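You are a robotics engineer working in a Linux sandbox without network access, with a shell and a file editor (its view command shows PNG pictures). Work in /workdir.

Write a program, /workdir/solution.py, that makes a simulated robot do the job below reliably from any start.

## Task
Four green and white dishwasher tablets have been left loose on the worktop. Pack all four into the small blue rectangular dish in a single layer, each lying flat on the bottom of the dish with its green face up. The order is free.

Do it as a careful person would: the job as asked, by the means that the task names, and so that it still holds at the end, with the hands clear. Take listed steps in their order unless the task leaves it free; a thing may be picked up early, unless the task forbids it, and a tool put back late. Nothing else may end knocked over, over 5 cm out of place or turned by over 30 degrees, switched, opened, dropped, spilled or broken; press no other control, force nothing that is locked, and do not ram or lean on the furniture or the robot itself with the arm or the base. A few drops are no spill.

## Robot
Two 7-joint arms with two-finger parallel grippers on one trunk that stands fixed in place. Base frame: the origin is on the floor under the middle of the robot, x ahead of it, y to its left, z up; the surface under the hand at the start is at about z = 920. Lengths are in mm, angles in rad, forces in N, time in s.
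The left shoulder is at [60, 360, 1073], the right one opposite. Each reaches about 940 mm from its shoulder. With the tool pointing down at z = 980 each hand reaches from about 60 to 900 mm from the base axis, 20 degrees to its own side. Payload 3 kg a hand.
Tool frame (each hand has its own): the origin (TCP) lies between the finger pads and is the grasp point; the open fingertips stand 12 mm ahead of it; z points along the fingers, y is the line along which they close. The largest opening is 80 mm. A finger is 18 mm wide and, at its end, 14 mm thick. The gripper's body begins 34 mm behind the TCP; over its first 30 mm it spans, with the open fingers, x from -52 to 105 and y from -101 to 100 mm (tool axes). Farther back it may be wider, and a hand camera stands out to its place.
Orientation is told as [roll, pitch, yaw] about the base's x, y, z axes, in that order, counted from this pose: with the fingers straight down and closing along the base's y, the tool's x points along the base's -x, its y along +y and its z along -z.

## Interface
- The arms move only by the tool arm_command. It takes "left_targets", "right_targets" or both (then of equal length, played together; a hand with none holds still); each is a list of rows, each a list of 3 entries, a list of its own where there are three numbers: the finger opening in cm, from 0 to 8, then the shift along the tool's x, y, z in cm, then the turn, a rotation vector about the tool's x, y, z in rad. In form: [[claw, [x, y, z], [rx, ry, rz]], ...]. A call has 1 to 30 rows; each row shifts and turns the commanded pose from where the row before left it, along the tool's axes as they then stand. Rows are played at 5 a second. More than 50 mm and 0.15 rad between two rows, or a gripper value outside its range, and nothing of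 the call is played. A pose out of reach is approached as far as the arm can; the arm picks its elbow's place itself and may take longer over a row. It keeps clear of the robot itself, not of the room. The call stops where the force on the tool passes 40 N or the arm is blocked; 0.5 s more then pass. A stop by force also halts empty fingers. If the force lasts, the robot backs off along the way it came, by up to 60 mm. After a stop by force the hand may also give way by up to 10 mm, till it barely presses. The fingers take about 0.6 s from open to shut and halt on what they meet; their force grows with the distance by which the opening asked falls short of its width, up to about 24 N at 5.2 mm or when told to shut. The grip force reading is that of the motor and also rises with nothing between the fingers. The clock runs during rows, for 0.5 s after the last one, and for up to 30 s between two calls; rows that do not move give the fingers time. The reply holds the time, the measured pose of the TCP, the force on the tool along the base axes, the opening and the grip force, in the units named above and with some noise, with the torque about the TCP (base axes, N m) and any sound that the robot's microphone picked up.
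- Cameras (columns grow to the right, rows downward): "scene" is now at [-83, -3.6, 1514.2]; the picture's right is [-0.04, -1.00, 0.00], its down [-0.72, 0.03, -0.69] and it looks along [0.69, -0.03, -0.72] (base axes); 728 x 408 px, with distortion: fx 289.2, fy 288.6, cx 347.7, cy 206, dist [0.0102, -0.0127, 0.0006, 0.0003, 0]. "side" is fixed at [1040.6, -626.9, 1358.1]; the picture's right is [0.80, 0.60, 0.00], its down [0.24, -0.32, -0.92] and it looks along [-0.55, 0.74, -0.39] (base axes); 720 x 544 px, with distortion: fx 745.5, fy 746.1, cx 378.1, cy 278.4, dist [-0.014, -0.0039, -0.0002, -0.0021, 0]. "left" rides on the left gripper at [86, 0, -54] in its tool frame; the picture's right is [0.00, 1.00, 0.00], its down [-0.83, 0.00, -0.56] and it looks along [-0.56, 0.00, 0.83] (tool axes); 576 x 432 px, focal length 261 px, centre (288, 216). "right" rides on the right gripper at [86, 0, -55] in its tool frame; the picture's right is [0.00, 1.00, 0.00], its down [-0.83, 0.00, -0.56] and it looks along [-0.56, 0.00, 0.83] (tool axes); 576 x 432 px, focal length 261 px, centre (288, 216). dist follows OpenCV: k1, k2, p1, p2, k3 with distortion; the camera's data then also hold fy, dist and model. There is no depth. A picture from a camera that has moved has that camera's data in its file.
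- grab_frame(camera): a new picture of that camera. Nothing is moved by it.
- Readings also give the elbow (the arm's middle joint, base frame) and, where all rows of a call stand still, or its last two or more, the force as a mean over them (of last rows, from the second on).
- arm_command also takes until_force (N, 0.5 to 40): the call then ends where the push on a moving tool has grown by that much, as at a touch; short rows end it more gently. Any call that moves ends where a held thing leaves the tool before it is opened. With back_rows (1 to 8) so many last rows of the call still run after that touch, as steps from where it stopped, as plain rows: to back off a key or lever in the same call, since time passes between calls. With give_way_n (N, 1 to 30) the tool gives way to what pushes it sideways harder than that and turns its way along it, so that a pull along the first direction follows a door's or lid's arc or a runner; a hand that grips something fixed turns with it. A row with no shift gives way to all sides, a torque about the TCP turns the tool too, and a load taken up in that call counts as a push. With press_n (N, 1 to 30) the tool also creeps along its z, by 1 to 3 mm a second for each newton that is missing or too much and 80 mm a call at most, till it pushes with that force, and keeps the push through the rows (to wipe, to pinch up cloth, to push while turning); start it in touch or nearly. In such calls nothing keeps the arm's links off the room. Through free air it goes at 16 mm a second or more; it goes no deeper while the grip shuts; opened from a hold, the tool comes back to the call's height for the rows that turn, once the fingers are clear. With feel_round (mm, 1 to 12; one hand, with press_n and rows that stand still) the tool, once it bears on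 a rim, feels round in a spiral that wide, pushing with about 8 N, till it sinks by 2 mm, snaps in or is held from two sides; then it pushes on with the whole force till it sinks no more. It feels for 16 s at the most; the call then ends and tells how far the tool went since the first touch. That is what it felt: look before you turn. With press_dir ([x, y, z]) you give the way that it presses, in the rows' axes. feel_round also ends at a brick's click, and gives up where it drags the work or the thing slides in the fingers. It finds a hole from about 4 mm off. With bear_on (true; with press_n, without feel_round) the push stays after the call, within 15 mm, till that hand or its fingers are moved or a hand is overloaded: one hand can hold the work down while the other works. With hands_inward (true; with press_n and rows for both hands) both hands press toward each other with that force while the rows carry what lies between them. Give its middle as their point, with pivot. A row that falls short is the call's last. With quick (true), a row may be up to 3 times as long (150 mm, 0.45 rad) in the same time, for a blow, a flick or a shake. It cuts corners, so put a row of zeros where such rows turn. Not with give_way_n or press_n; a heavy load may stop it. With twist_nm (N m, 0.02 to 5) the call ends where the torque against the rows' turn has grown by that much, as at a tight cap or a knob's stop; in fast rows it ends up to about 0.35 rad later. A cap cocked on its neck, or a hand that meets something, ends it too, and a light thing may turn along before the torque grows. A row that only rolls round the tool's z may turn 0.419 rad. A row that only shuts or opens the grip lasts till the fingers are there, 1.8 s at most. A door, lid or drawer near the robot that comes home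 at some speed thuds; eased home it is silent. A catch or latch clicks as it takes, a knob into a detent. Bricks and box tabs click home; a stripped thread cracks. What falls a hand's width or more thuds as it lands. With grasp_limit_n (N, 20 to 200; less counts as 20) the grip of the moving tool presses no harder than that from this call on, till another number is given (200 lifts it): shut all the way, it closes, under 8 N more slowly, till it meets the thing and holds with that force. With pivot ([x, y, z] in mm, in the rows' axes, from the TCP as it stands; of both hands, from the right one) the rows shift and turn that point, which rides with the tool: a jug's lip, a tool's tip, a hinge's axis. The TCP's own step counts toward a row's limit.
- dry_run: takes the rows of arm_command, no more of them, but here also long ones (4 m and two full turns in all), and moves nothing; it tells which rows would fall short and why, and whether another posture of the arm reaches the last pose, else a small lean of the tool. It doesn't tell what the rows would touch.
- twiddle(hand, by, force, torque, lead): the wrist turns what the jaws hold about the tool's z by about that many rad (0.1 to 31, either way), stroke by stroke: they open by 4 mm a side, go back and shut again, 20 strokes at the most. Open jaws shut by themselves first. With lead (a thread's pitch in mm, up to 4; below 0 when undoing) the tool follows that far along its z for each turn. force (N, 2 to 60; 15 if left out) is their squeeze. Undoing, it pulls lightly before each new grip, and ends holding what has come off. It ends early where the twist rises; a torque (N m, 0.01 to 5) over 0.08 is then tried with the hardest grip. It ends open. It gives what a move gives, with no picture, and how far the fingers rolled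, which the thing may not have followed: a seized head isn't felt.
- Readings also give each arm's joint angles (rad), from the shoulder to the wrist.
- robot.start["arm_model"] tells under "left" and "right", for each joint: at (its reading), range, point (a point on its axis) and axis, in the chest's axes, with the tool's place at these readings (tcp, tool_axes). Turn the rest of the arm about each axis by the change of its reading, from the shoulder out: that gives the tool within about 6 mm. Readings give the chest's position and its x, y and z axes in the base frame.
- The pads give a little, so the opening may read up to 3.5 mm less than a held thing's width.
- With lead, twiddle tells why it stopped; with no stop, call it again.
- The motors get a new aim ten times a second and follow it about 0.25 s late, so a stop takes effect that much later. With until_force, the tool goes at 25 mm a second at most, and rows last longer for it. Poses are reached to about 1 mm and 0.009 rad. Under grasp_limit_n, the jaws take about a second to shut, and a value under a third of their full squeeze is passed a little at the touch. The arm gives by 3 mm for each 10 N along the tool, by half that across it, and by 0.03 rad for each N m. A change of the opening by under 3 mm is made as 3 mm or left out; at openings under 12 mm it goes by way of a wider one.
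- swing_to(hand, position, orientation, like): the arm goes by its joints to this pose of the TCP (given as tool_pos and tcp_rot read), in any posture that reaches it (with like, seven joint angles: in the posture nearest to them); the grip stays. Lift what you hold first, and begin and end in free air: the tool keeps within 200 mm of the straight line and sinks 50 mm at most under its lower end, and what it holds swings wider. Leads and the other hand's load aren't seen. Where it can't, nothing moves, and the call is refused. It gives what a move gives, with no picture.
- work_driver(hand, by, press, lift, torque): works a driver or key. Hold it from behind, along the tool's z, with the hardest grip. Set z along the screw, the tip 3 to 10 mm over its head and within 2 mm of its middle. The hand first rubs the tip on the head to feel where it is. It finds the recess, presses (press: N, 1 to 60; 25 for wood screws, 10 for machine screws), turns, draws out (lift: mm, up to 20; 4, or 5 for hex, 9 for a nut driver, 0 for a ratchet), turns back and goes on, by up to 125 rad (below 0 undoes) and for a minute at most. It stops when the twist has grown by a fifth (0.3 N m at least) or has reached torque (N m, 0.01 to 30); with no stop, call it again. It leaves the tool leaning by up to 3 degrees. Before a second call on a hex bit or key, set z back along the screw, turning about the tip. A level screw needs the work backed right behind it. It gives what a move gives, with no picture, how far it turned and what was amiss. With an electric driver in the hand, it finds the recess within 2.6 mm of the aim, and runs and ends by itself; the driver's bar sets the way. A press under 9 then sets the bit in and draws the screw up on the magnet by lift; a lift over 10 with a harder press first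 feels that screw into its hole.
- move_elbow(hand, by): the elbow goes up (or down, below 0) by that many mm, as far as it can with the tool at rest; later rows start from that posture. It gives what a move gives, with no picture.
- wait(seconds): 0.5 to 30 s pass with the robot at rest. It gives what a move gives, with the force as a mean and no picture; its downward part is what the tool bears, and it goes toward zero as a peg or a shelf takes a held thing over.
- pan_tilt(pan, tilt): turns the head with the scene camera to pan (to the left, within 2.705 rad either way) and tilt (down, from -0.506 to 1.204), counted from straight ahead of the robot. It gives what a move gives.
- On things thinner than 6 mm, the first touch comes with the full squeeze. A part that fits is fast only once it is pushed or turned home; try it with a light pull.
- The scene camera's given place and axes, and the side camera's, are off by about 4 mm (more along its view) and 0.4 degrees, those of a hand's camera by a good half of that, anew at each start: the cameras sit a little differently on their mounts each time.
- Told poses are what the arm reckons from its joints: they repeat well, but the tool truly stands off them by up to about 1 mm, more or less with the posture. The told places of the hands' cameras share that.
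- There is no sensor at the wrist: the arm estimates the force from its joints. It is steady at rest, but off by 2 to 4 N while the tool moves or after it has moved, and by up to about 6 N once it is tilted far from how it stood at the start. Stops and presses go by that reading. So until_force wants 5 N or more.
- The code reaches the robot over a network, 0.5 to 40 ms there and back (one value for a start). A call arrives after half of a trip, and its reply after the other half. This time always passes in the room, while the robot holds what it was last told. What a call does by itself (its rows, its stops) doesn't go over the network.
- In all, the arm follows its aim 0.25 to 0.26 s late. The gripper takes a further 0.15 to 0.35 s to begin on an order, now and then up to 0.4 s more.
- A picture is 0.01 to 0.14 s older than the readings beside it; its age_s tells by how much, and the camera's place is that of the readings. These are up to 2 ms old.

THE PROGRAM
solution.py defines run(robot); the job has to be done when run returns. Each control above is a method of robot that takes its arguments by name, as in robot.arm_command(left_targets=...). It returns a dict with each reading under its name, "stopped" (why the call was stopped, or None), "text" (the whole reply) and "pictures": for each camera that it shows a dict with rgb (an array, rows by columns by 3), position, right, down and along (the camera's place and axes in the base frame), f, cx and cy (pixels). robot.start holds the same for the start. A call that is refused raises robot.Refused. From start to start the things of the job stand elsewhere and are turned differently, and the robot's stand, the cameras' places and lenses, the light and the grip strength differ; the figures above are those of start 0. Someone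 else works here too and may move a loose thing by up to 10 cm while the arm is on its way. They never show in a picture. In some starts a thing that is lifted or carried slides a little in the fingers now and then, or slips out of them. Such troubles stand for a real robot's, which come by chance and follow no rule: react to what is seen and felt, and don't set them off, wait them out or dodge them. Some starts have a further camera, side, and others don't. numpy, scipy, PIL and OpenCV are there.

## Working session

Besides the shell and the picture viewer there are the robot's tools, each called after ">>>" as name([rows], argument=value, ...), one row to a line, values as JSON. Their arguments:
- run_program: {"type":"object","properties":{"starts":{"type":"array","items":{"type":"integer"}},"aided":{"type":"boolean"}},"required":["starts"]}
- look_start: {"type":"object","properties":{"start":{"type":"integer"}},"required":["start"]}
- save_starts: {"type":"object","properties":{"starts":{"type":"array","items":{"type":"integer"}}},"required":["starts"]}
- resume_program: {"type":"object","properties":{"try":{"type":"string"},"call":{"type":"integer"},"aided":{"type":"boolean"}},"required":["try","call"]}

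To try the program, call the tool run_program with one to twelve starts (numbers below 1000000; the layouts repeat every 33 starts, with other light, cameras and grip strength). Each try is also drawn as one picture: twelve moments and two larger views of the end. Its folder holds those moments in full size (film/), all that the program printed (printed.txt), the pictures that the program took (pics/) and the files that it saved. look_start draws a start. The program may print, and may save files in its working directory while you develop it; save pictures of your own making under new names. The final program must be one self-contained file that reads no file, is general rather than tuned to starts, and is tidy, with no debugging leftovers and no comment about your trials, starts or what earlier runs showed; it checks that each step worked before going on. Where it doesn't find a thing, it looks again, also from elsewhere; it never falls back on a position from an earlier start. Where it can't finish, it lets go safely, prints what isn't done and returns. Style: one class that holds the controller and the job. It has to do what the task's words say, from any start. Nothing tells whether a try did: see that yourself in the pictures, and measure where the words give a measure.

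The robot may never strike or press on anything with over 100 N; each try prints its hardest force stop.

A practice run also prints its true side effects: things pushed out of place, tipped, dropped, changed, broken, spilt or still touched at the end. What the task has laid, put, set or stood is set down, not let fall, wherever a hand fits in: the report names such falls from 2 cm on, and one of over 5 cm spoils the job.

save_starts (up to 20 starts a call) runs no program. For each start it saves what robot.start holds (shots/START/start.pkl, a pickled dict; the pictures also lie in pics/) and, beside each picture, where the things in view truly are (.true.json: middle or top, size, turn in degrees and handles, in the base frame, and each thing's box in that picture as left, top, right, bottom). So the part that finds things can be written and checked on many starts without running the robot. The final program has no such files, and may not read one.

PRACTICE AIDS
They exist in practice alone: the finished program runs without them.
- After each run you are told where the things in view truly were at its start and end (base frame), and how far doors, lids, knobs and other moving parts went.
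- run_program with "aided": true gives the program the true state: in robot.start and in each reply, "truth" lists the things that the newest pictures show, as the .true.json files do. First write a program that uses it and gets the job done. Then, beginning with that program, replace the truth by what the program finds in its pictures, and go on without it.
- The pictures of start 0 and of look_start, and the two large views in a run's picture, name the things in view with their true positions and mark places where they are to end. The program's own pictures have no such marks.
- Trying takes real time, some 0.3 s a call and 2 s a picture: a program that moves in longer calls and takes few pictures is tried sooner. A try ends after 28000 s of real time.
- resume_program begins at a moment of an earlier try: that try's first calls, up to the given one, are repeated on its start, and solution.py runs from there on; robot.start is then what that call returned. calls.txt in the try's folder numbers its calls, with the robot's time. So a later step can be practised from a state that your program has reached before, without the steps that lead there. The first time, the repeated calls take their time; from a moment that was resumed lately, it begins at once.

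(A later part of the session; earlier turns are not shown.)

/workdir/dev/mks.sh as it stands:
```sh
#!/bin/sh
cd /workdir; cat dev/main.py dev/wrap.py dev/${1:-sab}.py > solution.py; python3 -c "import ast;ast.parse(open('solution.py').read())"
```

```bash
cd /workdir; sed -n 960,1425p dev/main.py
```

```text
    @staticmethod
    def slot_boxes(slots):
        """The rectangles that a tablet and the fingers on it take up in the dish."""
        u, v, closing, span = slots.T[:4]
        frame = (u, v, np.cos(closing), np.sin(closing))
        return (*frame, span / 2, (LENGTH + WIDTH - span) / 2), (*frame, span / 2 + RELEASE_GAP + 15, 10.0)

    def plan_packing(self, dish, tablets, step=2.0, turns=18, tries=80):
        """Slots for the tablets still to go in, in their order, with the widest margins to be found."""
        choices = self.slot_choices(dish, tablets, step, turns)
        count = COUNT - len(self.packed())
        best = Record(cost=np.inf, margin=-np.inf, slots=None)
        if not len(choices):
            return best
        all_tablets, all_fingers = self.slot_boxes(choices)

        def pair_risks(index):
            """Cost of each choice if it is used before this one, and if after."""
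            tablet, fingers = self.slot_boxes(choices[index])
            touch = risk(box_gap(tablet, all_tablets))
            return touch + risk(box_gap(fingers, all_tablets)), touch + risk(box_gap(tablet, all_fingers))

        for _ in range(tries if count > 1 else 1):
            order = self.random.integers(len(choices), size=count)
            risks = [pair_risks(index) for index in order]
            unchanged = 0
            for k in list(range(count)) * 8:
                index = np.argmin(choices[:, 5] + sum(risks[j][k > j] for j in range(count) if j != k))
                unchanged = unchanged + 1 if index == order[k] else 0
                if unchanged == count:
                    break
                if not unchanged:
                    order[k], risks[k] = index, pair_risks(index)
            boxes = [self.slot_boxes(choices[index]) for index in order]
            gaps = np.array([box_gap(boxes[j][0], box) for k in range(count) for j in range(k) for box in boxes[k]])
            cost = choices[order, 5].sum() + risk(gaps).sum()
            if cost < best.cost:
                best = Record(cost=cost, margin=np.r_[gaps, choices[order, 4]].min(), slots=choices[order].astype(float))
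        return best

    def grasps(self, tablet, span, pitches=PITCHES):
        """The ways to take a tablet across that span, the best first."""
        others = [other for other in self.tablets if other is not tablet]
        closing = tablet.place[2] + (np.pi / 2 if span == WIDTH else 0)
        found = []
        for hand, yaw, pitch, cost in self.holds(tablet.place[None, :2], tablet.base, closing, self.dish, others, pitches):
            if not np.isfinite(cost[0]):
                continue
            position = np.r_[tablet.place[:2], tablet.base] + self.grip_offset(pitch, yaw)
            pose = np.r_[position, self.wrist_yaw(hand, position, yaw)[0], pitch]
            for play in (7.0, 4.5, 2.5):
                points = position + self.fingers(span + 2 * play) @ rotation(yaw, pitch).T
                gap = self.clearance(points, self.dish, others)
                if gap > 1.5:
                    found.append(Record(tablet=tablet, hand=hand, pose=pose, span=span, opening=span + 2 * play,
                                        cost=cost[0] + risk(gap, 2.0) + risk(play) + self.setbacks(hand, pose)))
        return sorted(found, key=lambda grasp: grasp.cost)

    def setbacks(self, hand, pose):
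        """A cost for each time that this way of holding has come to nothing."""
        return 0.3 * sum(hand == other and np.linalg.norm((pose - tried) * [1, 1, 0, 40, 60]) < 10
                         for other, tried in self.failures)

    def put_pose(self, hand, spot, base, yaw, pitch):
        position = np.r_[spot, base] + self.grip_offset(pitch, yaw)
        return np.r_[position, self.wrist_yaw(hand, position, yaw)[0], pitch]

    def plan_transfer(self, slot):
        """The best grasp of a loose tablet that also serves to set it into the slot, and that pose."""
        spot = to_world(self.dish, slot[:2])
        best = (np.inf, None, None)
        grasps = [self.grasps(tablet, slot[3]) for tablet in self.loose()]
        for hand, yaw, pitch, cost in self.holds(spot[None], DISH_FLOOR, self.dish[2] + slot[2], self.dish, self.tablets):
            goal = self.put_pose(hand, spot, DISH_FLOOR, yaw, pitch)
            wall = self.wall_gap(self.dish, spot[None], yaw, pitch, slot[3])
            cost = np.where(wall > 0, cost + risk(wall), np.inf)
            for options in grasps:
                either_hand = len({grasp.hand for grasp in options}) > 1
                for grasp in options:
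                    effort = (self.setbacks(hand, goal) + 0.002 * abs(goal[3] - grasp.pose[3]) + 0.004 * either_hand
                              + 0.002 * np.linalg.norm(self.pose[hand][:3] - grasp.pose[:3]) / 100
                              + 0.02 * max(-SIDE[hand] * grasp.pose[1], 0) / 100)
                    if (grasp.hand, grasp.pose[4]) == (hand, pitch) and cost[0] + grasp.cost + effort < best[0]:
                        best = (cost[0] + grasp.cost + effort, grasp, goal)
        return best[1:]

    def room_at(self, pose):
        """The clearance of the hand, and all round the held tablet, at a pose that sets it on the worktop."""
        body = pose[:3] + BODY @ rotation(*pose[3:]).T
        around = np.vstack([ring(r, r, r, WORKTOP + 8, 4) for r in (4, 20, 36)]) + [*pose[:2], 0]
        free = self.dish is None or ring_distance(to_local(self.dish, pose), *DISH_OUTSIDE) > 30
        return self.clearance(np.vstack([body, around]), self.dish, self.tablets) if free else 0.0

    def spare_pose(self, pitch):
        """A pose that sets the held tablet on a roomy spot of the worktop, in reach of both hands."""
        hand = self.held.hand
        spots = np.array(list(product(self.front_edge + np.arange(90, 300, 15), np.arange(-150, 151, 15))))
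        around = np.vstack([ring(r, r, r, WORKTOP + 8, 4) for r in (4, 20, 36)] + [ring(85, 85, 85, WORKTOP + 40, 6)])
        room = self.clearance(np.c_[spots, np.zeros(len(spots))][:, None] + around, self.dish, self.tablets)
        room = np.minimum(room, ring_distance(to_local(self.dish, spots), *DISH_OUTSIDE) - 60)
        far = np.hypot(spots[:, 0] - 60, np.abs(spots[:, 1]) + 360)
        costs = risk(room, 8.0) + np.maximum(far - 680, 0) / 200 + np.hypot(*(spots - self.pose[hand][:2]).T) / 2000
        options = []
        for k, turn in product(np.argsort(costs)[:12], np.arange(-np.pi, np.pi, np.pi / 6)):
            pose = self.resting_pose(spots[k], WORKTOP, self.pose[hand][3] + turn, pitch)
            options.append((costs[k] + 10 * (not self.reaches(hand, pose[:3], *pose[3:])) + self.setbacks(hand, pose)
                            + 3 * risk(self.room_at(pose), 4.0) + 0.02 * abs(pose[3] - self.pose[hand][3]), pose))
        return min(options, key=lambda option: option[0])[1]

    def plan_righting(self, stray, tablets):
        """The grasp of a tipped tablet that lets the hand roll it farthest towards green side up."""
        options = []
        floor = self.base_at(stray.middle[:2])
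        for axis, flip, pitch in product(range(3), (-1, 1), ROLL_PITCHES):
            closing = flip * stray.axes[:, axis]
            yaw = np.arctan2(closing[1], closing[0]) - np.pi / 2
            axes = rotation(yaw, pitch)
            if abs(closing[2]) > 0.55:
                continue
            lean = np.arctan2(stray.axes[:2, 2] @ heading(yaw), stray.axes[2, 2]) if axis < 2 else 0.0
            face_down = abs(lean) > 2.8
            lean = np.pi * (1 if pitch < 0 else -1) if face_down else lean
            end_pitch = np.clip(pitch + lean, min(ROLL_PITCHES), max(ROLL_PITCHES))
            left_over = abs(pitch + lean - end_pitch) + (2.0 if axis == 2 else 0.4 * axis * face_down)
            breadth = np.ptp(stray.corners @ axes[:, 1])
            for shift, (play, aside) in product((0, -6, 6), ((7, 0), (4, 0), (4, -2), (4, 2), (2, 0))):
                position = stray.middle - 8 * axes[:, 2] + aside * axes[:, 1] + np.r_[shift * heading(yaw), 0]
                position[2] = max(position[2], floor + self.grip_offset(pitch, yaw)[2])
                body = position + BODY @ axes.T
                gap = self.clearance(position + self.fingers(breadth + 2 * play) @ axes.T, self.dish, tablets)
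                room = min(self.clearance(body, self.dish, tablets), body[:, 2].min() - WORKTOP)
                for hand in SIDE:
                    if gap > 1 and room >= MIN_CLEARANCE and self.reaches(hand, position, yaw, pitch):
                        pose = np.r_[position, self.wrist_yaw(hand, position, yaw)[0], pitch]
                        cost = (left_over + risk(gap, 2.0) + 2 * risk(play - abs(aside)) + 0.03 * abs(shift)
                                + 2 * closing[2] ** 2 + 0.05 * (abs(pitch) + abs(end_pitch)) + self.setbacks(hand, pose))
                        options.append(Record(hand=hand, pose=pose, span=SIZE[axis], opening=breadth + 2 * play,
                                              end_pitch=end_pitch, cost=cost))
        return min(options, key=lambda option: option.cost, default=None)

    def plan_drag(self, middle, top, tablets, favoured=(0, 0)):
        """Hand and poses for shut fingers that draw a hemmed-in tablet, by its top, to where there is more room."""
        around = ring(27, 27, 27, top - 4, 6)
        options = []
        for angle, length in product(np.arange(0, 2 * np.pi, np.pi / 6), (14, 28)):
            spots = middle[:2] + np.outer(np.linspace(3, 3 + length, 4), heading(angle))
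            if self.base_at(spots[-1]) != self.base_at(middle[:2]):
                continue
            crowding = risk(self.clearance((around + [*spots[-1], 0])[:, None], self.dish, tablets), 6.0).mean()
            crowding -= 0.1 * heading(angle) @ favoured
            for yaw, pitch in product(np.arange(0, 2 * np.pi, np.pi / 6), (0.0, -0.21, 0.21)):
                positions = np.c_[spots, np.full(4, top - TIP_GAP)] + self.grip_offset(pitch, yaw)
                hands = [hand for hand in SIDE if self.reaches(hand, positions, yaw, pitch).all()]
                if not hands:
                    continue
                body, fingers = (positions[:, None] + shape @ rotation(yaw, pitch).T for shape in (BODY, self.fingers(0)))
                room, gap = self.clearance(body, self.dish, tablets).min(), self.clearance(fingers, self.dish).min()
                if room >= MIN_CLEARANCE and gap > 1:
                    poses = np.c_[positions, np.tile([self.wrist_yaw(hands[0], positions[0], yaw)[0], pitch], (4, 1))]
                    cost = crowding + 0.2 * risk(gap) + abs(pitch) + self.setbacks(hands[0], poses[0])
                    options.append(Record(hand=hands[0], poses=poses, cost=cost))
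        return min(options, key=lambda option: option.cost, default=None)

    def plan_dish_shift(self):
        """A place close to where the dish was found at which the hand gets at all of it."""
        outline = np.vstack([box_edges((-62, -42, WORKTOP + 14), (62, 42, WORKTOP + 15), 12)])
        least = min(self.clearance(to_world(self.dish, outline)), 8) - 1
        options = []
        for angle, turn in product(np.radians(np.arange(130, 271, 20)), (0, -DISH_TURN, DISH_TURN)):
            slide = np.r_[DISH_SHIFT * heading(angle), turn] - self.dish_slid
            goal = self.dish + slide
            way = np.linspace(self.dish, goal, 5)
            too_far = np.hypot(*slide[:2]) > DISH_SHIFT + 1 or abs(slide[2]) > DISH_TURN + 0.1
            if too_far or self.clearance(np.array([to_world(place, outline) for place in way])).min() < least:
                continue
            blocking = [tablet for tablet in self.loose() if min(
                box_gap((*place[:2], *heading(place[2]), *DISH_OUTSIDE[:2]),
                        (*tablet.place[:2], *heading(tablet.place[2]), LENGTH / 2, WIDTH / 2)) for place in way) < 20]
            pinch = self.plan_pinch(way, [tablet for tablet in self.tablets if all(tablet is not b for b in blocking)])
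            if pinch:
                packing = self.plan_packing(goal, [], step=4.0, turns=12, tries=25)
                options.append(Record(goal=goal, pinch=pinch, blocking=blocking, margin=packing.margin,
                                      cost=packing.cost + pinch.cost + 0.05 * len(blocking) + 0.1 * abs(turn)))
        return min(options, key=lambda option: option.cost, default=None)

    def plan_pinch(self, way, tablets):
        """Where to hold the dish's wall so as to slide it along these places."""
        walls = [(u, side * 43.5, np.pi / 2) for side in (-1, 1) for u in (-38, 0, 38)]
        walls += [(side * 63.5, v, 0.0) for side in (-1, 1) for v in (-18, 18)]
        loose = [tablet for tablet in tablets if tablet.base == WORKTOP]
        best = None
        for (u, v, closing), flip, pitch, hand in product(walls, (-1, 1), PITCHES, SIDE):
            yaws = way[:, 2] + closing + flip * np.pi / 2
            positions = np.array([np.r_[to_world(place, (u, v)), DISH_RIM - 15] + self.grip_offset(pitch, yaw)
                                  for place, yaw in zip(way, yaws)])
            if not all(self.reaches(hand, position, yaw, pitch) for position, yaw in zip(positions, yaws)):
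                continue
            yaws += self.wrist_yaw(hand, positions[0], yaws[0])[0] - yaws[0]
            shape = np.vstack([BODY, self.fingers(18.0)])
            points = np.array([position + shape @ rotation(yaw, pitch).T for position, yaw in zip(positions, yaws)])
            gap = min(self.clearance(points, None, loose).min(), self.clearance(points[0], None, tablets),
                      self.clearance(points[0, :len(BODY)], way[0]))
            cost = risk(gap, 3.0) + PITCHES[pitch]
            if gap >= MIN_CLEARANCE and (best is None or cost < best.cost):
                best = Record(hand=hand, cost=cost, poses=np.c_[positions, yaws, np.full(len(way), pitch)])
        return best

    # ------------------------------------------------------------------ handling

    @staticmethod
    def above(pose, by=HOVER):
        return pose + [0, 0, by, 0, 0]

    def seize(self, grasp, corners):
        """Comes down from the hover and shuts the fingers. True if they hold the tablet that has these corners."""
        hand = grasp.hand
        self.opening[hand] = grasp.opening
        self.last_spot = grasp.pose[:2]
        self.lower(hand, grasp.pose)
        arrived = np.linalg.norm((self.pose[hand] - grasp.pose)[:3]) < 3
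        if arrived and -4.5 < self.grip(hand, grasp.span - 8) - grasp.span < 2:
            position, axes = self.measured(hand)
            corners = (corners - position) @ axes
            envelope = np.vstack([corners, corners + [0, 0, MAX_SLIDE - MIN_CLEARANCE]])
            self.held = Record(hand=hand, span=grasp.span, corners=corners, envelope=envelope)
            return True
        self.grip(hand, grasp.opening)
        self.move(hand, self.above(grasp.pose), step=20.0)
        self.failures.append((hand, grasp.pose))
        return False

    def pick(self, grasp):
        """Takes a tablet that lies flat, after a last close look at it. True if it is in the hand."""
        hand, known = grasp.hand, grasp.tablet
        if self.travel(hand, self.above(grasp.pose), opening=grasp.opening):
            seen = [tablet for tablet in self.look(hand).tablets if place_gap(tablet.place, known.place, 20) < 8]
            tablet = seen[0] if seen and known.base == WORKTOP else known
            options = self.grasps(tablet, grasp.span, (grasp.pose[4],)) if seen or known.base == DISH_FLOOR else []
            for option in options:
                if option.hand == hand and abs(option.pose[3] - grasp.pose[3]) < 0.5:
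                    self.forget(tablet)
                    return self.seize(option, lying(tablet.place, tablet.base + THICKNESS / 2, BLOCK))
        self.failures.append((hand, grasp.pose))
        self.last_spot = known.place[:2]
        return False

    def still_held(self):
        """Checks the grip; if the tablet has slipped out, notes where."""
        hand = self.held.hand
        if self.readings[hand + "_grip_width"] < self.held.span - 5.5:
            self.held, self.last_spot = None, self.pose[hand][:2]
        return self.held is not None

    def resting_pose(self, spot, base, yaw, pitch):
        """The pose at which the held tablet just stands on that spot."""
        corners = self.held.corners @ rotation(yaw, pitch).T
        height = max(0.2 - corners[:, 2].min(), self.grip_offset(pitch, yaw)[2] - TIP_GAP + 1)
        position = np.r_[spot - corners.mean(0)[:2], base + height]
        return np.r_[position, self.wrist_yaw(self.held.hand, position, yaw)[0], pitch]

    def carry(self, goal):
        """Brings the held tablet over the goal and looks. The view, or None if it did not get there."""
        hand = self.held.hand
        over = np.r_[goal[:2], goal[2] + DISH_RIM + MAX_SLIDE + 4 - self.base_at(goal[:2]), goal[3:]]
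        for _ in range(3):
            arrived = self.travel(hand, over)
            if not self.still_held():
                return None
            if arrived:
                return self.look(hand)
        return None

    def set_down(self, goal):
        """Lowers the held tablet and lets go once it stands; lifts it again if it meets something too soon."""
        hand, start = self.held.hand, self.pose[self.held.hand]
        self.lower(hand, goal)
        if self.still_held() and self.pose[hand][2] > goal[2] + MAX_SLIDE:
            self.failures.append((hand, goal))
            self.move(hand, np.r_[goal[:2], start[2], goal[3:]], step=20.0)
            self.still_held()
        else:
            self.let_go(hand)

    def let_go(self, hand):
        if self.held:
            self.grip(hand, self.held.span + 2 * RELEASE_GAP)
        self.held, self.last_spot = None, self.pose[hand][:2]
        self.rise(hand, HOVER)

    def put_aside(self, pitch):
        """Sets the held tablet down on a free spot of the worktop, with the hand at that pitch."""
        hand = self.held.hand
        for _ in range(4):
            goal = self.spare_pose(pitch)
            if self.carry(goal) and self.room_at(goal) > 3:
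                self.set_down(goal)
            if not self.held:
                self.look(hand)
                return
            self.failures.append((hand, goal))
        self.abandon()

    def abandon(self):
        """Lowers whatever is held until it bears on something, and lets go."""
        if self.held:
            hand, pose = self.held.hand, self.pose[self.held.hand]
            self.lower(hand, np.r_[pose[:2], self.resting_pose(pose[:2], WORKTOP, *pose[3:])[2], pose[3:]])
            self.let_go(hand)

    def pack(self, grasp, slot, goal):
        """Takes one tablet into its slot, or aside if the dish is no longer where it was."""
        dish, pitch = self.dish, goal[4]
        if not self.pick(grasp):
            return

        def slot_pose():
            return self.resting_pose(to_world(self.dish, slot[:2]), DISH_FLOOR, goal[3] + self.dish[2] - dish[2], pitch)

        for height in (0, 50):
            view = self.carry(self.above(slot_pose(), height)) if place_gap(dish, self.dish, 60) < 8 else None
            if view is None or view.dish:
                break
        if view and view.dish and place_gap(dish, self.dish, 60) < 8:
            self.set_down(slot_pose())
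        if self.held:
            self.failures.append((grasp.hand, goal))
            self.put_aside(pitch)

    def relocate(self, tablets):
        """Moves one of these tablets to a free spot, from where any grasp is open. False if none can be moved."""
        grasps = [grasp for tablet in tablets for span in (WIDTH, LENGTH) for grasp in self.grasps(tablet, span)]
        if grasps:
            grasp = min(grasps, key=lambda grasp: grasp.cost)
            if self.pick(grasp):
                self.put_aside(grasp.pose[4])
            return True
        for tablet in tablets:
            others = [other for other in self.tablets if other is not tablet]
            drag = self.plan_drag(tablet.place, tablet.base + THICKNESS, others)
            if drag:
                self.forget(tablet)
                self.drag(drag.hand, drag.poses)
                return True
        return False

    def drag(self, hand, poses):
        """Presses lightly on a tablet with shut fingers and draws it along."""
        self.failures.append((hand, poses[0]))
        if self.travel(hand, self.above(poses[0], 35), opening=0.0):
            touched = not self.lower(hand, self.above(poses[0], -8))
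            if touched and self.pose[hand][2] < poses[0][2] + 6:
                self.move(hand, self.pose[hand] + poses[-1] - poses[0], step=4.0, press_n=4.0)
        self.last_spot = self.pose[hand][:2]
        self.move(hand, self.above(np.r_[self.pose[hand][:2], poses[0][2:]], 35), step=20.0)

    def rescue(self, stray):
        """Takes a tablet that leans, stands or lies face down one step towards lying green side up."""
        grasp = self.plan_righting(stray, self.tablets)
        if grasp:
            self.travel(grasp.hand, self.above(grasp.pose), opening=grasp.opening)
            if self.seize(grasp, stray.corners):
                self.put_aside(grasp.end_pitch)
            return True
        # Drawn this way, it slides off what it leans on, or falls over onto its white side.
        favoured = stray.axes[:2, 2] * (1 if stray.axes[2, 2] > 0.5 else -1)
        top = stray.corners[:, 2].max()
        drag = self.plan_drag(stray.middle, top, self.tablets, favoured)
        neighbours = [tablet for tablet in self.tablets if np.hypot(*(tablet.place - stray.middle)[:2]) < 60]
        if neighbours and (drag is None or self.plan_righting(stray, [])):
            yaw = np.arctan2(stray.axes[1, 0], stray.axes[0, 0])
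            self.tablets.append(Record(place=np.r_[stray.middle[:2], yaw], base=top - THICKNESS))
            if self.relocate(neighbours):
                self.last_spot = stray.middle[:2]
                return True
        if drag:
            self.drag(drag.hand, drag.poses)
        return drag is not None

    def shift_dish(self, shift):
        """Slides the dish by its wall."""
        hand, poses, dish = shift.pinch.hand, shift.pinch.poses, self.dish
        self.travel(hand, self.above(poses[0]), opening=80.0)
        self.look(hand)
        if place_gap(dish, self.dish, 60) > 5:
            return
        self.grip(hand, 18.0)
        if self.lower(hand, poses[0]) and self.grip(hand, 0.0) < 6:
            self.move(hand, *poses[1:], step=5.0, until_force=12.0)
            share = np.linalg.norm((self.pose[hand] - poses[0])[:2]) / np.linalg.norm((poses[-1] - poses[0])[:2])
            slide = min(share, 1) * (shift.goal - dish)
            self.dish_slid += slide
            self.move_dish(self.dish + slide)
        self.grip(hand, 14.0)
        self.rise(hand, HOVER)

    # ------------------------------------------------------------------ the job

    def pack_next(self):
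        """Packs one tablet, or makes the room that this needs. False if nothing can be done."""
        packing = self.plan_packing(self.dish, self.tablets)
        if packing.margin < (MIN_MARGIN if self.packed() else GOOD_MARGIN):
            shift = self.plan_dish_shift()
            if shift and shift.margin > max(packing.margin + 1, 0) and place_gap(shift.goal, self.dish, 60) > 8:
                if shift.blocking:
                    return self.relocate(shift.blocking)
                self.shift_dish(shift)
                return True
        if packing.margin < 0:
            return self.relocate(self.packed())
        grasp, goal = self.plan_transfer(packing.slots[0])
        if grasp is None:
            hemmed_in = [tablet for tablet in self.loose() if not self.grasps(tablet, packing.slots[0][3])]
            for tablet in hemmed_in:
                self.look_round(tablet.place[:2])
            grasp, goal = self.plan_transfer(packing.slots[0])
        if grasp is None:
            return self.relocate(self.loose())
        self.pack(grasp, packing.slots[0], goal)
        return True

    def account_for_all(self):
        """Looks for missing tablets, first where one was last handled. Returns one that needs righting, if any."""
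        spots = [self.dish[:2]]
        if self.last_spot is not None and np.hypot(*(self.last_spot - spots[0])) > 45:
            spots.insert(0, self.last_spot)
        if not self.loose():
            worktop = np.array(list(product(self.front_edge + np.array([90, 260]), np.linspace(-320, 320, 5))))
            spots += list(worktop[np.argsort(np.hypot(*(worktop - spots[0]).T))])
        for spot in spots:
            stray = self.examine(spot) if len(self.tablets) < COUNT else None
            if stray:
                return stray
        return None

    def work(self):
        """True once all tablets have been seen lying in the dish."""
        self.survey([self.make_view(hand, self.robot.start["pictures"][hand]) for hand in SIDE])
        for _ in range(MAX_STEPS):
            if not self.inspect():
                return False
            stray = self.account_for_all()
            if len(self.packed()) >= COUNT:
                return True
            if not (stray and self.rescue(stray)) and not (self.loose() and self.pack_next()):
                return False
        return False

    def run(self):
        try:
            done = self.work()
        except self.robot.Refused as refusal:
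            print(f"A move was refused: {refusal}")
            done = False
        self.abandon()
        for hand in SIDE:
            self.park(hand)
        if done:
            print("All four tablets lie flat in the dish, green face up.")
        elif self.dish is None:
            print("Not done: the dish was not found.")
        else:
            print(f"Not done: only {len(self.packed())} of {COUNT} tablets were seen lying flat in the dish.")


def run(robot):
    TabletPacker(robot).run()
```

```bash
cd /workdir; sh dev/mks.sh; wc -l solution.py; cat dev/brief.sh dev/events.py dev/show.py; du -sh runs; df -h /workdir | tail -1
```

```text
1571 solution.py
#!/bin/sh
# brief log: no plain arm commands, travel or search lines
grep -v "^ *held\|^ *#[0-9]* arm_command.* e=[0-9]*  *$\|travel\|> search\|> plan_\|> find_held\|< carry view\|> carry" /workdir/runs/$1/log.txt | sed "s/cpu [0-9.]*//; s/  */ /g; s/'//g" | cut -c1-${2:-220}
import sys,glob,re,pickle,numpy as np
sys.path.insert(0,'dev');import main as M
from scipy.spatial.transform import Rotation
np.set_printoptions(precision=1,suppress=True,linewidth=200)
for run in sorted(sum([glob.glob('runs/'+a) for a in sys.argv[1:]],[])):
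    L=open(run+'/log.txt').read().splitlines();out=[];n=0
    for i,l in enumerate(L):
        l=l.strip()
        m=re.match(r'view (\d+)',l)
        if m:n=int(m[1])
        if l.startswith('< plan_packing'): out.append('m'+re.search(r'margin=([-\w.]+)',l)[1][:3])
        for k,t in (('< pick False','NOPICK'),('SABOTAGE','**SAB'),('> put_aside','ASIDE'),('held thing left','LOST'),('> shift_dish','SHIFT'),('> relocate','RELOC'),('< set_down False','BLOCKED'),('< inspect False','BADINSP'),('> rescue','RESCUE'),('> drag','DRAG'),('> unpack','UNPACK'),('> survey','survey'),('> examine','exam'),('< seize False','NOSEIZE')):
            if l.startswith(k): out.append(f'{t}@{n}')
        if 'STOP' in l: out.append(('slip' if 'left the tool' in l else 'touch' if 'as was asked' in l else 'STOP')+f'@{n}')
        if 'Traceback' in l: out.append('EXC')
    print(run[5:],' '.join(out))
import sys;sys.path.insert(0,'.');sys.path.insert(0,'dev')
from offline import *
from mont import mont
def getview(P,run,n):
    f=glob.glob(f'{run}/snap{n:03d}_*.pkl')[0];r=pickle.load(open(f,'rb'));(h,c),=r['pictures'].items();P.readings=r['st'];return P.make_view(h,c)
if __name__=='__main__':
    run=glob.glob('runs/'+sys.argv[1])[0]
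    P=M.TabletPacker(NS(start=pickle.load(open(run+'/start.pkl','rb'))))
    ims=[];ns=[int(a) for a in sys.argv[2:]]
    for n in ns:
        v=getview(P,run,n);im=v.picture['rgb'][...,::-1].copy()
        cv2.drawContours(im,cv2.findContours(v.hidden,cv2.RETR_LIST,cv2.CHAIN_APPROX_NONE)[0],-1,(255,0,255),1)
        ims.append(im)
    mont(ims,'/tmp/a.png',3 if len(ims)>4 else 2,1.0,ns)
2.1G	runs
/dev/vda        252G  3.7G   78G   5% /
```

>>> run_program(starts=[127,128,129,130,131], aided=true)

```text
start 127: the program ran to its end; ended at 1274 s after 741 calls; force stops 0; side effects: tablet tipped; picture: runs/013_start127/film.png
truly, at the start (base frame, mm): dishwasher tablet middle [583.0, 176.0, 927.0], turned -22.0 degrees; tablet dish top [745.0, 25.0, 924.0], turned 89.0 degrees; dishwasher tablet middle [607.0, 49.0, 927.0], turned 26.0 degrees; dishwasher tablet middle [643.0, -123.0, 927.0], turned -94.0 degrees; dishwasher tablet middle [670.0, -200.0, 927.0], turned 104.0 degrees; spoon middle [748.0, 310.0, 929.0], turned -97.0 degrees; coffee tin lid middle [805.0, 155.0, 988.0], turned -90.0 degrees; dish brush middle [750.0, -230.0, 940.0], turned -88.0 degrees; ground coffee tin middle [805.0, 155.0, 955.0], turned -90.0 degrees; teaspoon middle [815.0, 325.0, 927.0], turned -76.0 degrees; tablet dish middle [745.0, 25.0, 934.0], turned 89.0 degrees; right hot plate heat dial middle [843.0, -320.0, 963.0], turned to 210.0 degrees (shut 210.0, open 0.0); kettle switch middle [893.0, 157.0, 958.0], turned to 0.0 degrees (shut 0.0, open 14.0); mug middle [798.0, 475.0, 967.0], turned 155.0 degrees; left hot plate heat dial middle [843.0, -90.0, 963.0], turned to 210.0 degrees (shut 210.0, open 0.0); kettle lid middle [991.0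, 209.0, 1135.0], turned to -0.0 degrees (shut 0.0, open 82.0)
truly, at the end (base frame, mm): dishwasher tablet middle [759.0, -5.0, 931.0], turned 23.0 degrees; tablet dish top [775.0, 27.0, 924.0], turned 97.0 degrees; dishwasher tablet middle [571.0, 46.0, 927.0], turned 6.0 degrees; dishwasher tablet middle [736.0, 51.0, 941.0], turned -165.0 degrees; dishwasher tablet middle [796.0, 1.0, 931.0], turned -170.0 degrees; tumbler middle [755.0, 595.0, 966.0], turned -90.0 degrees
truly, parts that move: right hot plate heat dial turns from 210 (shut) to 0 (open) degrees: 210 at the start, 210 to 210 on the way, 210 at the end; kettle switch turns from 0 (shut) to 14 (open) degrees: 0 at the start, 0 to 0 on the way, 0 at the end; left hot plate heat dial turns from 210 (shut) to 0 (open) degrees: 210 at the start, 210 to 210 on the way, 210 at the end; kettle lid turns from 0 (shut) to 82 (open) degrees: -0 at the start, -0 to -0 on the way, -0 at the end; kitchen scale tare button slides from 0 (shut) to 2 (open) mm: -0 at the start, -0 to -0 on the way, -0 at the end; store cupboard drawer slides from 0 (shut) to 585 (open) mm: 0 at the start, 0 to 0 on the way, 0 at the end; top drawer slides from 0 (shut) to 585 (open) mm: 0 at the start, 0 to 0 on the way, 0 at the end
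Not done: only 2 of 4 tablets were seen lying flat in the dish.

start 128: the program ran to its end; ended at 1322 s after 720 calls; force stops 0; side effects: tablet tipped; picture: runs/013_start128/film.png
truly, at the start (base frame, mm): dishwasher tablet middle [586.0, 124.0, 927.0], turned -112.0 degrees; tablet dish top [802.0, 7.0, 924.0], turned -69.0 degrees; dishwasher tablet middle [700.0, 68.0, 927.0], turned 98.0 degrees; dishwasher tablet middle [686.0, -28.0, 927.0], turned -30.0 degrees; dishwasher tablet middle [717.0, -244.0, 927.0], turned -109.0 degrees; spoon middle [798.0, 310.0, 929.0], turned -97.0 degrees; coffee tin lid middle [855.0, 155.0, 988.0], turned -90.0 degrees; ground coffee tin middle [855.0, 155.0, 955.0], turned -90.0 degrees; dish brush middle [800.0, -230.0, 940.0], turned -88.0 degrees; teaspoon middle [865.0, 325.0, 927.0], turned -76.0 degrees; tablet dish middle [802.0, 7.0, 934.0], turned -69.0 degrees; mug middle [848.0, 475.0, 967.0], turned 155.0 degrees
truly, at the end (base frame, mm): dishwasher tablet middle [774.0, -52.0, 931.0], turned -142.0 degrees; tablet dish top [773.0, -31.0, 924.0], turned -46.0 degrees; dishwasher tablet middle [770.0, 2.0, 931.0], turned -135.0 degrees; dishwasher tablet middle [738.0, -19.0, 931.0], turned 45.0 degrees; dishwasher tablet middle [804.0, -13.0, 941.0], turned -158.0 degrees
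truly, parts that move: left hot plate heat dial turns from 210 (shut) to 0 (open) degrees: 210 at the start, 210 to 210 on the way, 210 at the end; kettle switch turns from 0 (shut) to 14 (open) degrees: 0 at the start, 0 to 0 on the way, 0 at the end; right hot plate heat dial turns from 210 (shut) to 0 (open) degrees: 210 at the start, 210 to 210 on the way, 210 at the end; kettle lid turns from 0 (shut) to 82 (open) degrees: -0 at the start, -0 to -0 on the way, -0 at the end; store cupboard drawer slides from 0 (shut) to 585 (open) mm: 0 at the start, 0 to 0 on the way, 0 at the end; top drawer slides from 0 (shut) to 585 (open) mm: 0 at the start, 0 to 0 on the way, 0 at the end; kitchen scale tare button slides from 0 (shut) to 2 (open) mm: -0 at the start, -0 to -0 on the way, -0 at the end
Not done: only 3 of 4 tablets were seen lying flat in the dish.

start 129: the program ran to its end; ended at 1210 s after 737 calls; force stops 0; side effects: tablet tipped; picture: runs/013_start129/film.png
truly, at the start (base frame, mm): dishwasher tablet middle [479.0, 61.0, 927.0], turned 11.0 degrees; tablet dish top [715.0, -30.0, 924.0], turned -90.0 degrees; dishwasher tablet middle [635.0, -73.0, 927.0], turned -36.0 degrees; dishwasher tablet middle [520.0, -132.0, 927.0], turned -6.0 degrees; dishwasher tablet middle [415.0, -259.0, 927.0], turned 140.0 degrees; coffee tin lid middle [755.0, 105.0, 988.0], turned -90.0 degrees; ground coffee tin middle [755.0, 105.0, 955.0], turned -90.0 degrees; spoon middle [698.0, 260.0, 929.0], turned -97.0 degrees; kettle lid middle [941.0, 159.0, 1135.0], turned to -0.0 degrees (shut 0.0, open 82.0); teaspoon middle [765.0, 275.0, 927.0], turned -76.0 degrees; dish brush middle [700.0, -280.0, 940.0], turned -88.0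 degrees; kettle switch middle [843.0, 107.0, 958.0], turned to 0.0 degrees (shut 0.0, open 14.0); tablet dish middle [715.0, -30.0, 934.0], turned -90.0 degrees; kettle middle [940.0, 131.0, 1034.0], turned -90.0 degrees; mug middle [748.0, 425.0, 967.0], turned 155.0 degrees; kitchen scale tare button middle [849.0, 330.0, 939.0], slid to -0.0 (shut 0.0, open 2.0)
truly, at the end (base frame, mm): dishwasher tablet middle [695.0, -1.0, 931.0], turned 4.0 degrees; tablet dish top [677.0, -22.0, 924.0], turned -85.0 degrees; dishwasher tablet middle [639.0, 7.0, 941.0], turned 7.0 degrees; dishwasher tablet middle [700.0, -42.0, 931.0], turned 2.0 degrees; dishwasher tablet middle [662.0, -58.0, 931.0], turned -176.0 degrees; tumbler middle [705.0, 545.0, 966.0], turned -90.0 degrees; dish brush middle [700.0, -280.0, 940.0], turned -88.0 degrees; mug middle [748.0, 425.0, 967.0], turned 155.0 degrees; spoon middle [698.0, 260.0, 929.0], turned -97.0 degrees; espresso cup middle [755.0, 640.0, 948.0], turned -140.0 degrees
truly, parts that move: kettle lid turns from 0 (shut) to 82 (open) degrees: -0 at the start, -0 to -0 on the way, -0 at the end; kettle switch turns from 0 (shut) to 14 (open) degrees: 0 at the start, 0 to 0 on the way, 0 at the end; kitchen scale tare button slides from 0 (shut) to 2 (open) mm: -0 at the start, -0 to -0 on the way, -0 at the end; right hot plate heat dial turns from 210 (shut) to 0 (open) degrees: 210 at the start, 210 to 210 on the way, 210 at the end; left hot plate heat dial turns from 210 (shut) to 0 (open) degrees: 210 at the start, 210 to 210 on the way, 210 at the end; store cupboard drawer slides from 0 (shut) to 585 (open) mm: 0 at the start, 0 to 0 on the way, 0 at the end; top drawer slides from 0 (shut) to 585 (open) mm: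 0 at the start, 0 to 0 on the way, 0 at the end
Not done: only 3 of 4 tablets were seen lying flat in the dish.

start 130: the program ran to its end; ended at 175 s after 91 calls; force stops 0; side effects: none; picture: runs/013_start130/film.png
truly, at the start (base frame, mm): dishwasher tablet middle [561.0, 133.0, 927.0], turned -60.0 degrees; tablet dish top [724.0, 12.0, 924.0], turned -114.0 degrees; dishwasher tablet middle [602.0, 15.0, 927.0], turned 100.0 degrees; dishwasher tablet middle [602.0, -38.0, 927.0], turned 68.0 degrees; dishwasher tablet middle [597.0, -176.0, 927.0], turned -13.0 degrees; spoon middle [748.0, 310.0, 929.0], turned -97.0 degrees; dish brush middle [750.0, -230.0, 940.0], turned -88.0 degrees; coffee tin lid middle [805.0, 155.0, 988.0], turned -90.0 degrees; ground coffee tin middle [805.0, 155.0, 955.0], turned -90.0 degrees; right hot plate heat dial middle [843.0, -320.0, 963.0], turned to 210.0 degrees (shut 210.0, open 0.0); left hot plate heat dial middle [843.0, -90.0, 963.0], turned to 210.0 degrees (shut 210.0, open 0.0); teaspoon middle [815.0, 325.0, 927.0], turned -76.0 degrees; tablet dish middle [724.0, 12.0, 934.0], turned -114.0 degrees; mug middle [798.0, 475.0, 967.0], turned 155.0 degrees; kettle switch middle [893.0, 157.0, 958.0], turned to 0.0 degrees (shut 0.0, open 14.0); kitchen scale tare button middle [899.0, 380.0, 939.0], slid to -0.0 (shut 0.0, open 2.0)
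truly, at the end (base frame, mm): dishwasher tablet middle [742.0, -4.0, 931.0], turned -117.0 degrees; tablet dish top [724.0, 12.0, 924.0], turned -114.0 degrees; dishwasher tablet middle [706.0, 7.0, 931.0], turned 157.0 degrees; dishwasher tablet middle [715.0, 42.0, 931.0], turned 66.0 degrees; dishwasher tablet middle [697.0, 6.0, 944.0], turned -17.0 degrees; tumbler middle [755.0, 595.0, 966.0], turned -90.0 degrees
truly, parts that move: right hot plate heat dial turns from 210 (shut) to 0 (open) degrees: 210 at the start, 210 to 210 on the way, 210 at the end; left hot plate heat dial turns from 210 (shut) to 0 (open) degrees: 210 at the start, 210 to 210 on the way, 210 at the end; kettle switch turns from 0 (shut) to 14 (open) degrees: 0 at the start, 0 to 0 on the way, 0 at the end; kitchen scale tare button slides from 0 (shut) to 2 (open) mm: -0 at the start, -0 to -0 on the way, -0 at the end; store cupboard drawer slides from 0 (shut) to 585 (open) mm: 0 at the start, 0 to 0 on the way, 0 at the end; kettle lid turns from 0 (shut) to 82 (open) degrees: -0 at the start, -0 to -0 on the way, -0 at the end; top drawer slides from 0 (shut) to 585 (open) mm: 0 at the start, 0 to 0 on the way, 0 at the end
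Not done: only 2 of 4 tablets were seen lying flat in the dish.

start 131: the program ran to its end; ended at 208 s after 110 calls; force stops 0; side effects: none; picture: runs/013_start131/film.png
truly, at the start (base frame, mm): dishwasher tablet middle [625.0, 130.0, 927.0], turned -113.0 degrees; tablet dish top [758.0, 13.0, 924.0], turned -19.0 degrees; dishwasher tablet middle [648.0, 26.0, 927.0], turned 118.0 degrees; dishwasher tablet middle [679.0, -116.0, 927.0], turned 16.0 degrees; dishwasher tablet middle [675.0, -214.0, 927.0], turned 39.0 degrees; coffee tin lid middle [805.0, 155.0, 988.0], turned -90.0 degrees; spoon middle [748.0, 310.0, 929.0], turned -97.0 degrees; ground coffee tin middle [805.0, 155.0, 955.0], turned -90.0 degrees; teaspoon middle [815.0, 325.0, 927.0], turned -76.0 degrees; dish brush middle [750.0, -230.0, 940.0], turned -88.0 degrees; kettle lid middle [991.0, 209.0, 1135.0], turned to -0.0 degrees (shut 0.0, open 82.0); kettle switch middle [893.0, 157.0, 958.0], turned to 0.0 degrees (shut 0.0, open 14.0); mug middle [798.0, 475.0, 967.0], turned 155.0 degrees; tablet dish middle [758.0, 13.0, 934.0], turned -19.0 degrees; kitchen scale tare button middle [899.0, 380.0, 939.0], slid to -0.0 (shut 0.0, open 2.0); kettle middle [990.0, 181.0, 1034.0], turned -90.0 degrees
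truly, at the end (base frame, mm): dishwasher tablet middle [723.0, 3.0, 931.0], turned -99.0 degrees; tablet dish top [754.0, 9.0, 924.0], turned -19.0 degrees; dishwasher tablet middle [777.0, 1.0, 931.0], turned 81.0 degrees; dishwasher tablet middle [731.0, 41.0, 931.0], turned -109.0 degrees; dishwasher tablet middle [750.0, 9.0, 931.0], turned 81.0 degrees; tumbler middle [755.0, 595.0, 966.0], turned -90.0 degrees
truly, parts that move: kettle lid turns from 0 (shut) to 82 (open) degrees: -0 at the start, -0 to -0 on the way, -0 at the end; kettle switch turns from 0 (shut) to 14 (open) degrees: 0 at the start, 0 to 0 on the way, 0 at the end; kitchen scale tare button slides from 0 (shut) to 2 (open) mm: -0 at the start, -0 to -0 on the way, -0 at the end; right hot plate heat dial turns from 210 (shut) to 0 (open) degrees: 210 at the start, 210 to 210 on the way, 210 at the end; left hot plate heat dial turns from 210 (shut) to 0 (open) degrees: 210 at the start, 210 to 210 on the way, 210 at the end; store cupboard drawer slides from 0 (shut) to 585 (open) mm: 0 at the start, 0 to 0 on the way, 0 at the end; top drawer slides from 0 (shut) to 585 (open) mm: 0 at the start, 0 to 0 on the way, 0 at the end
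All four tablets lie flat in the dish, green face up.
```

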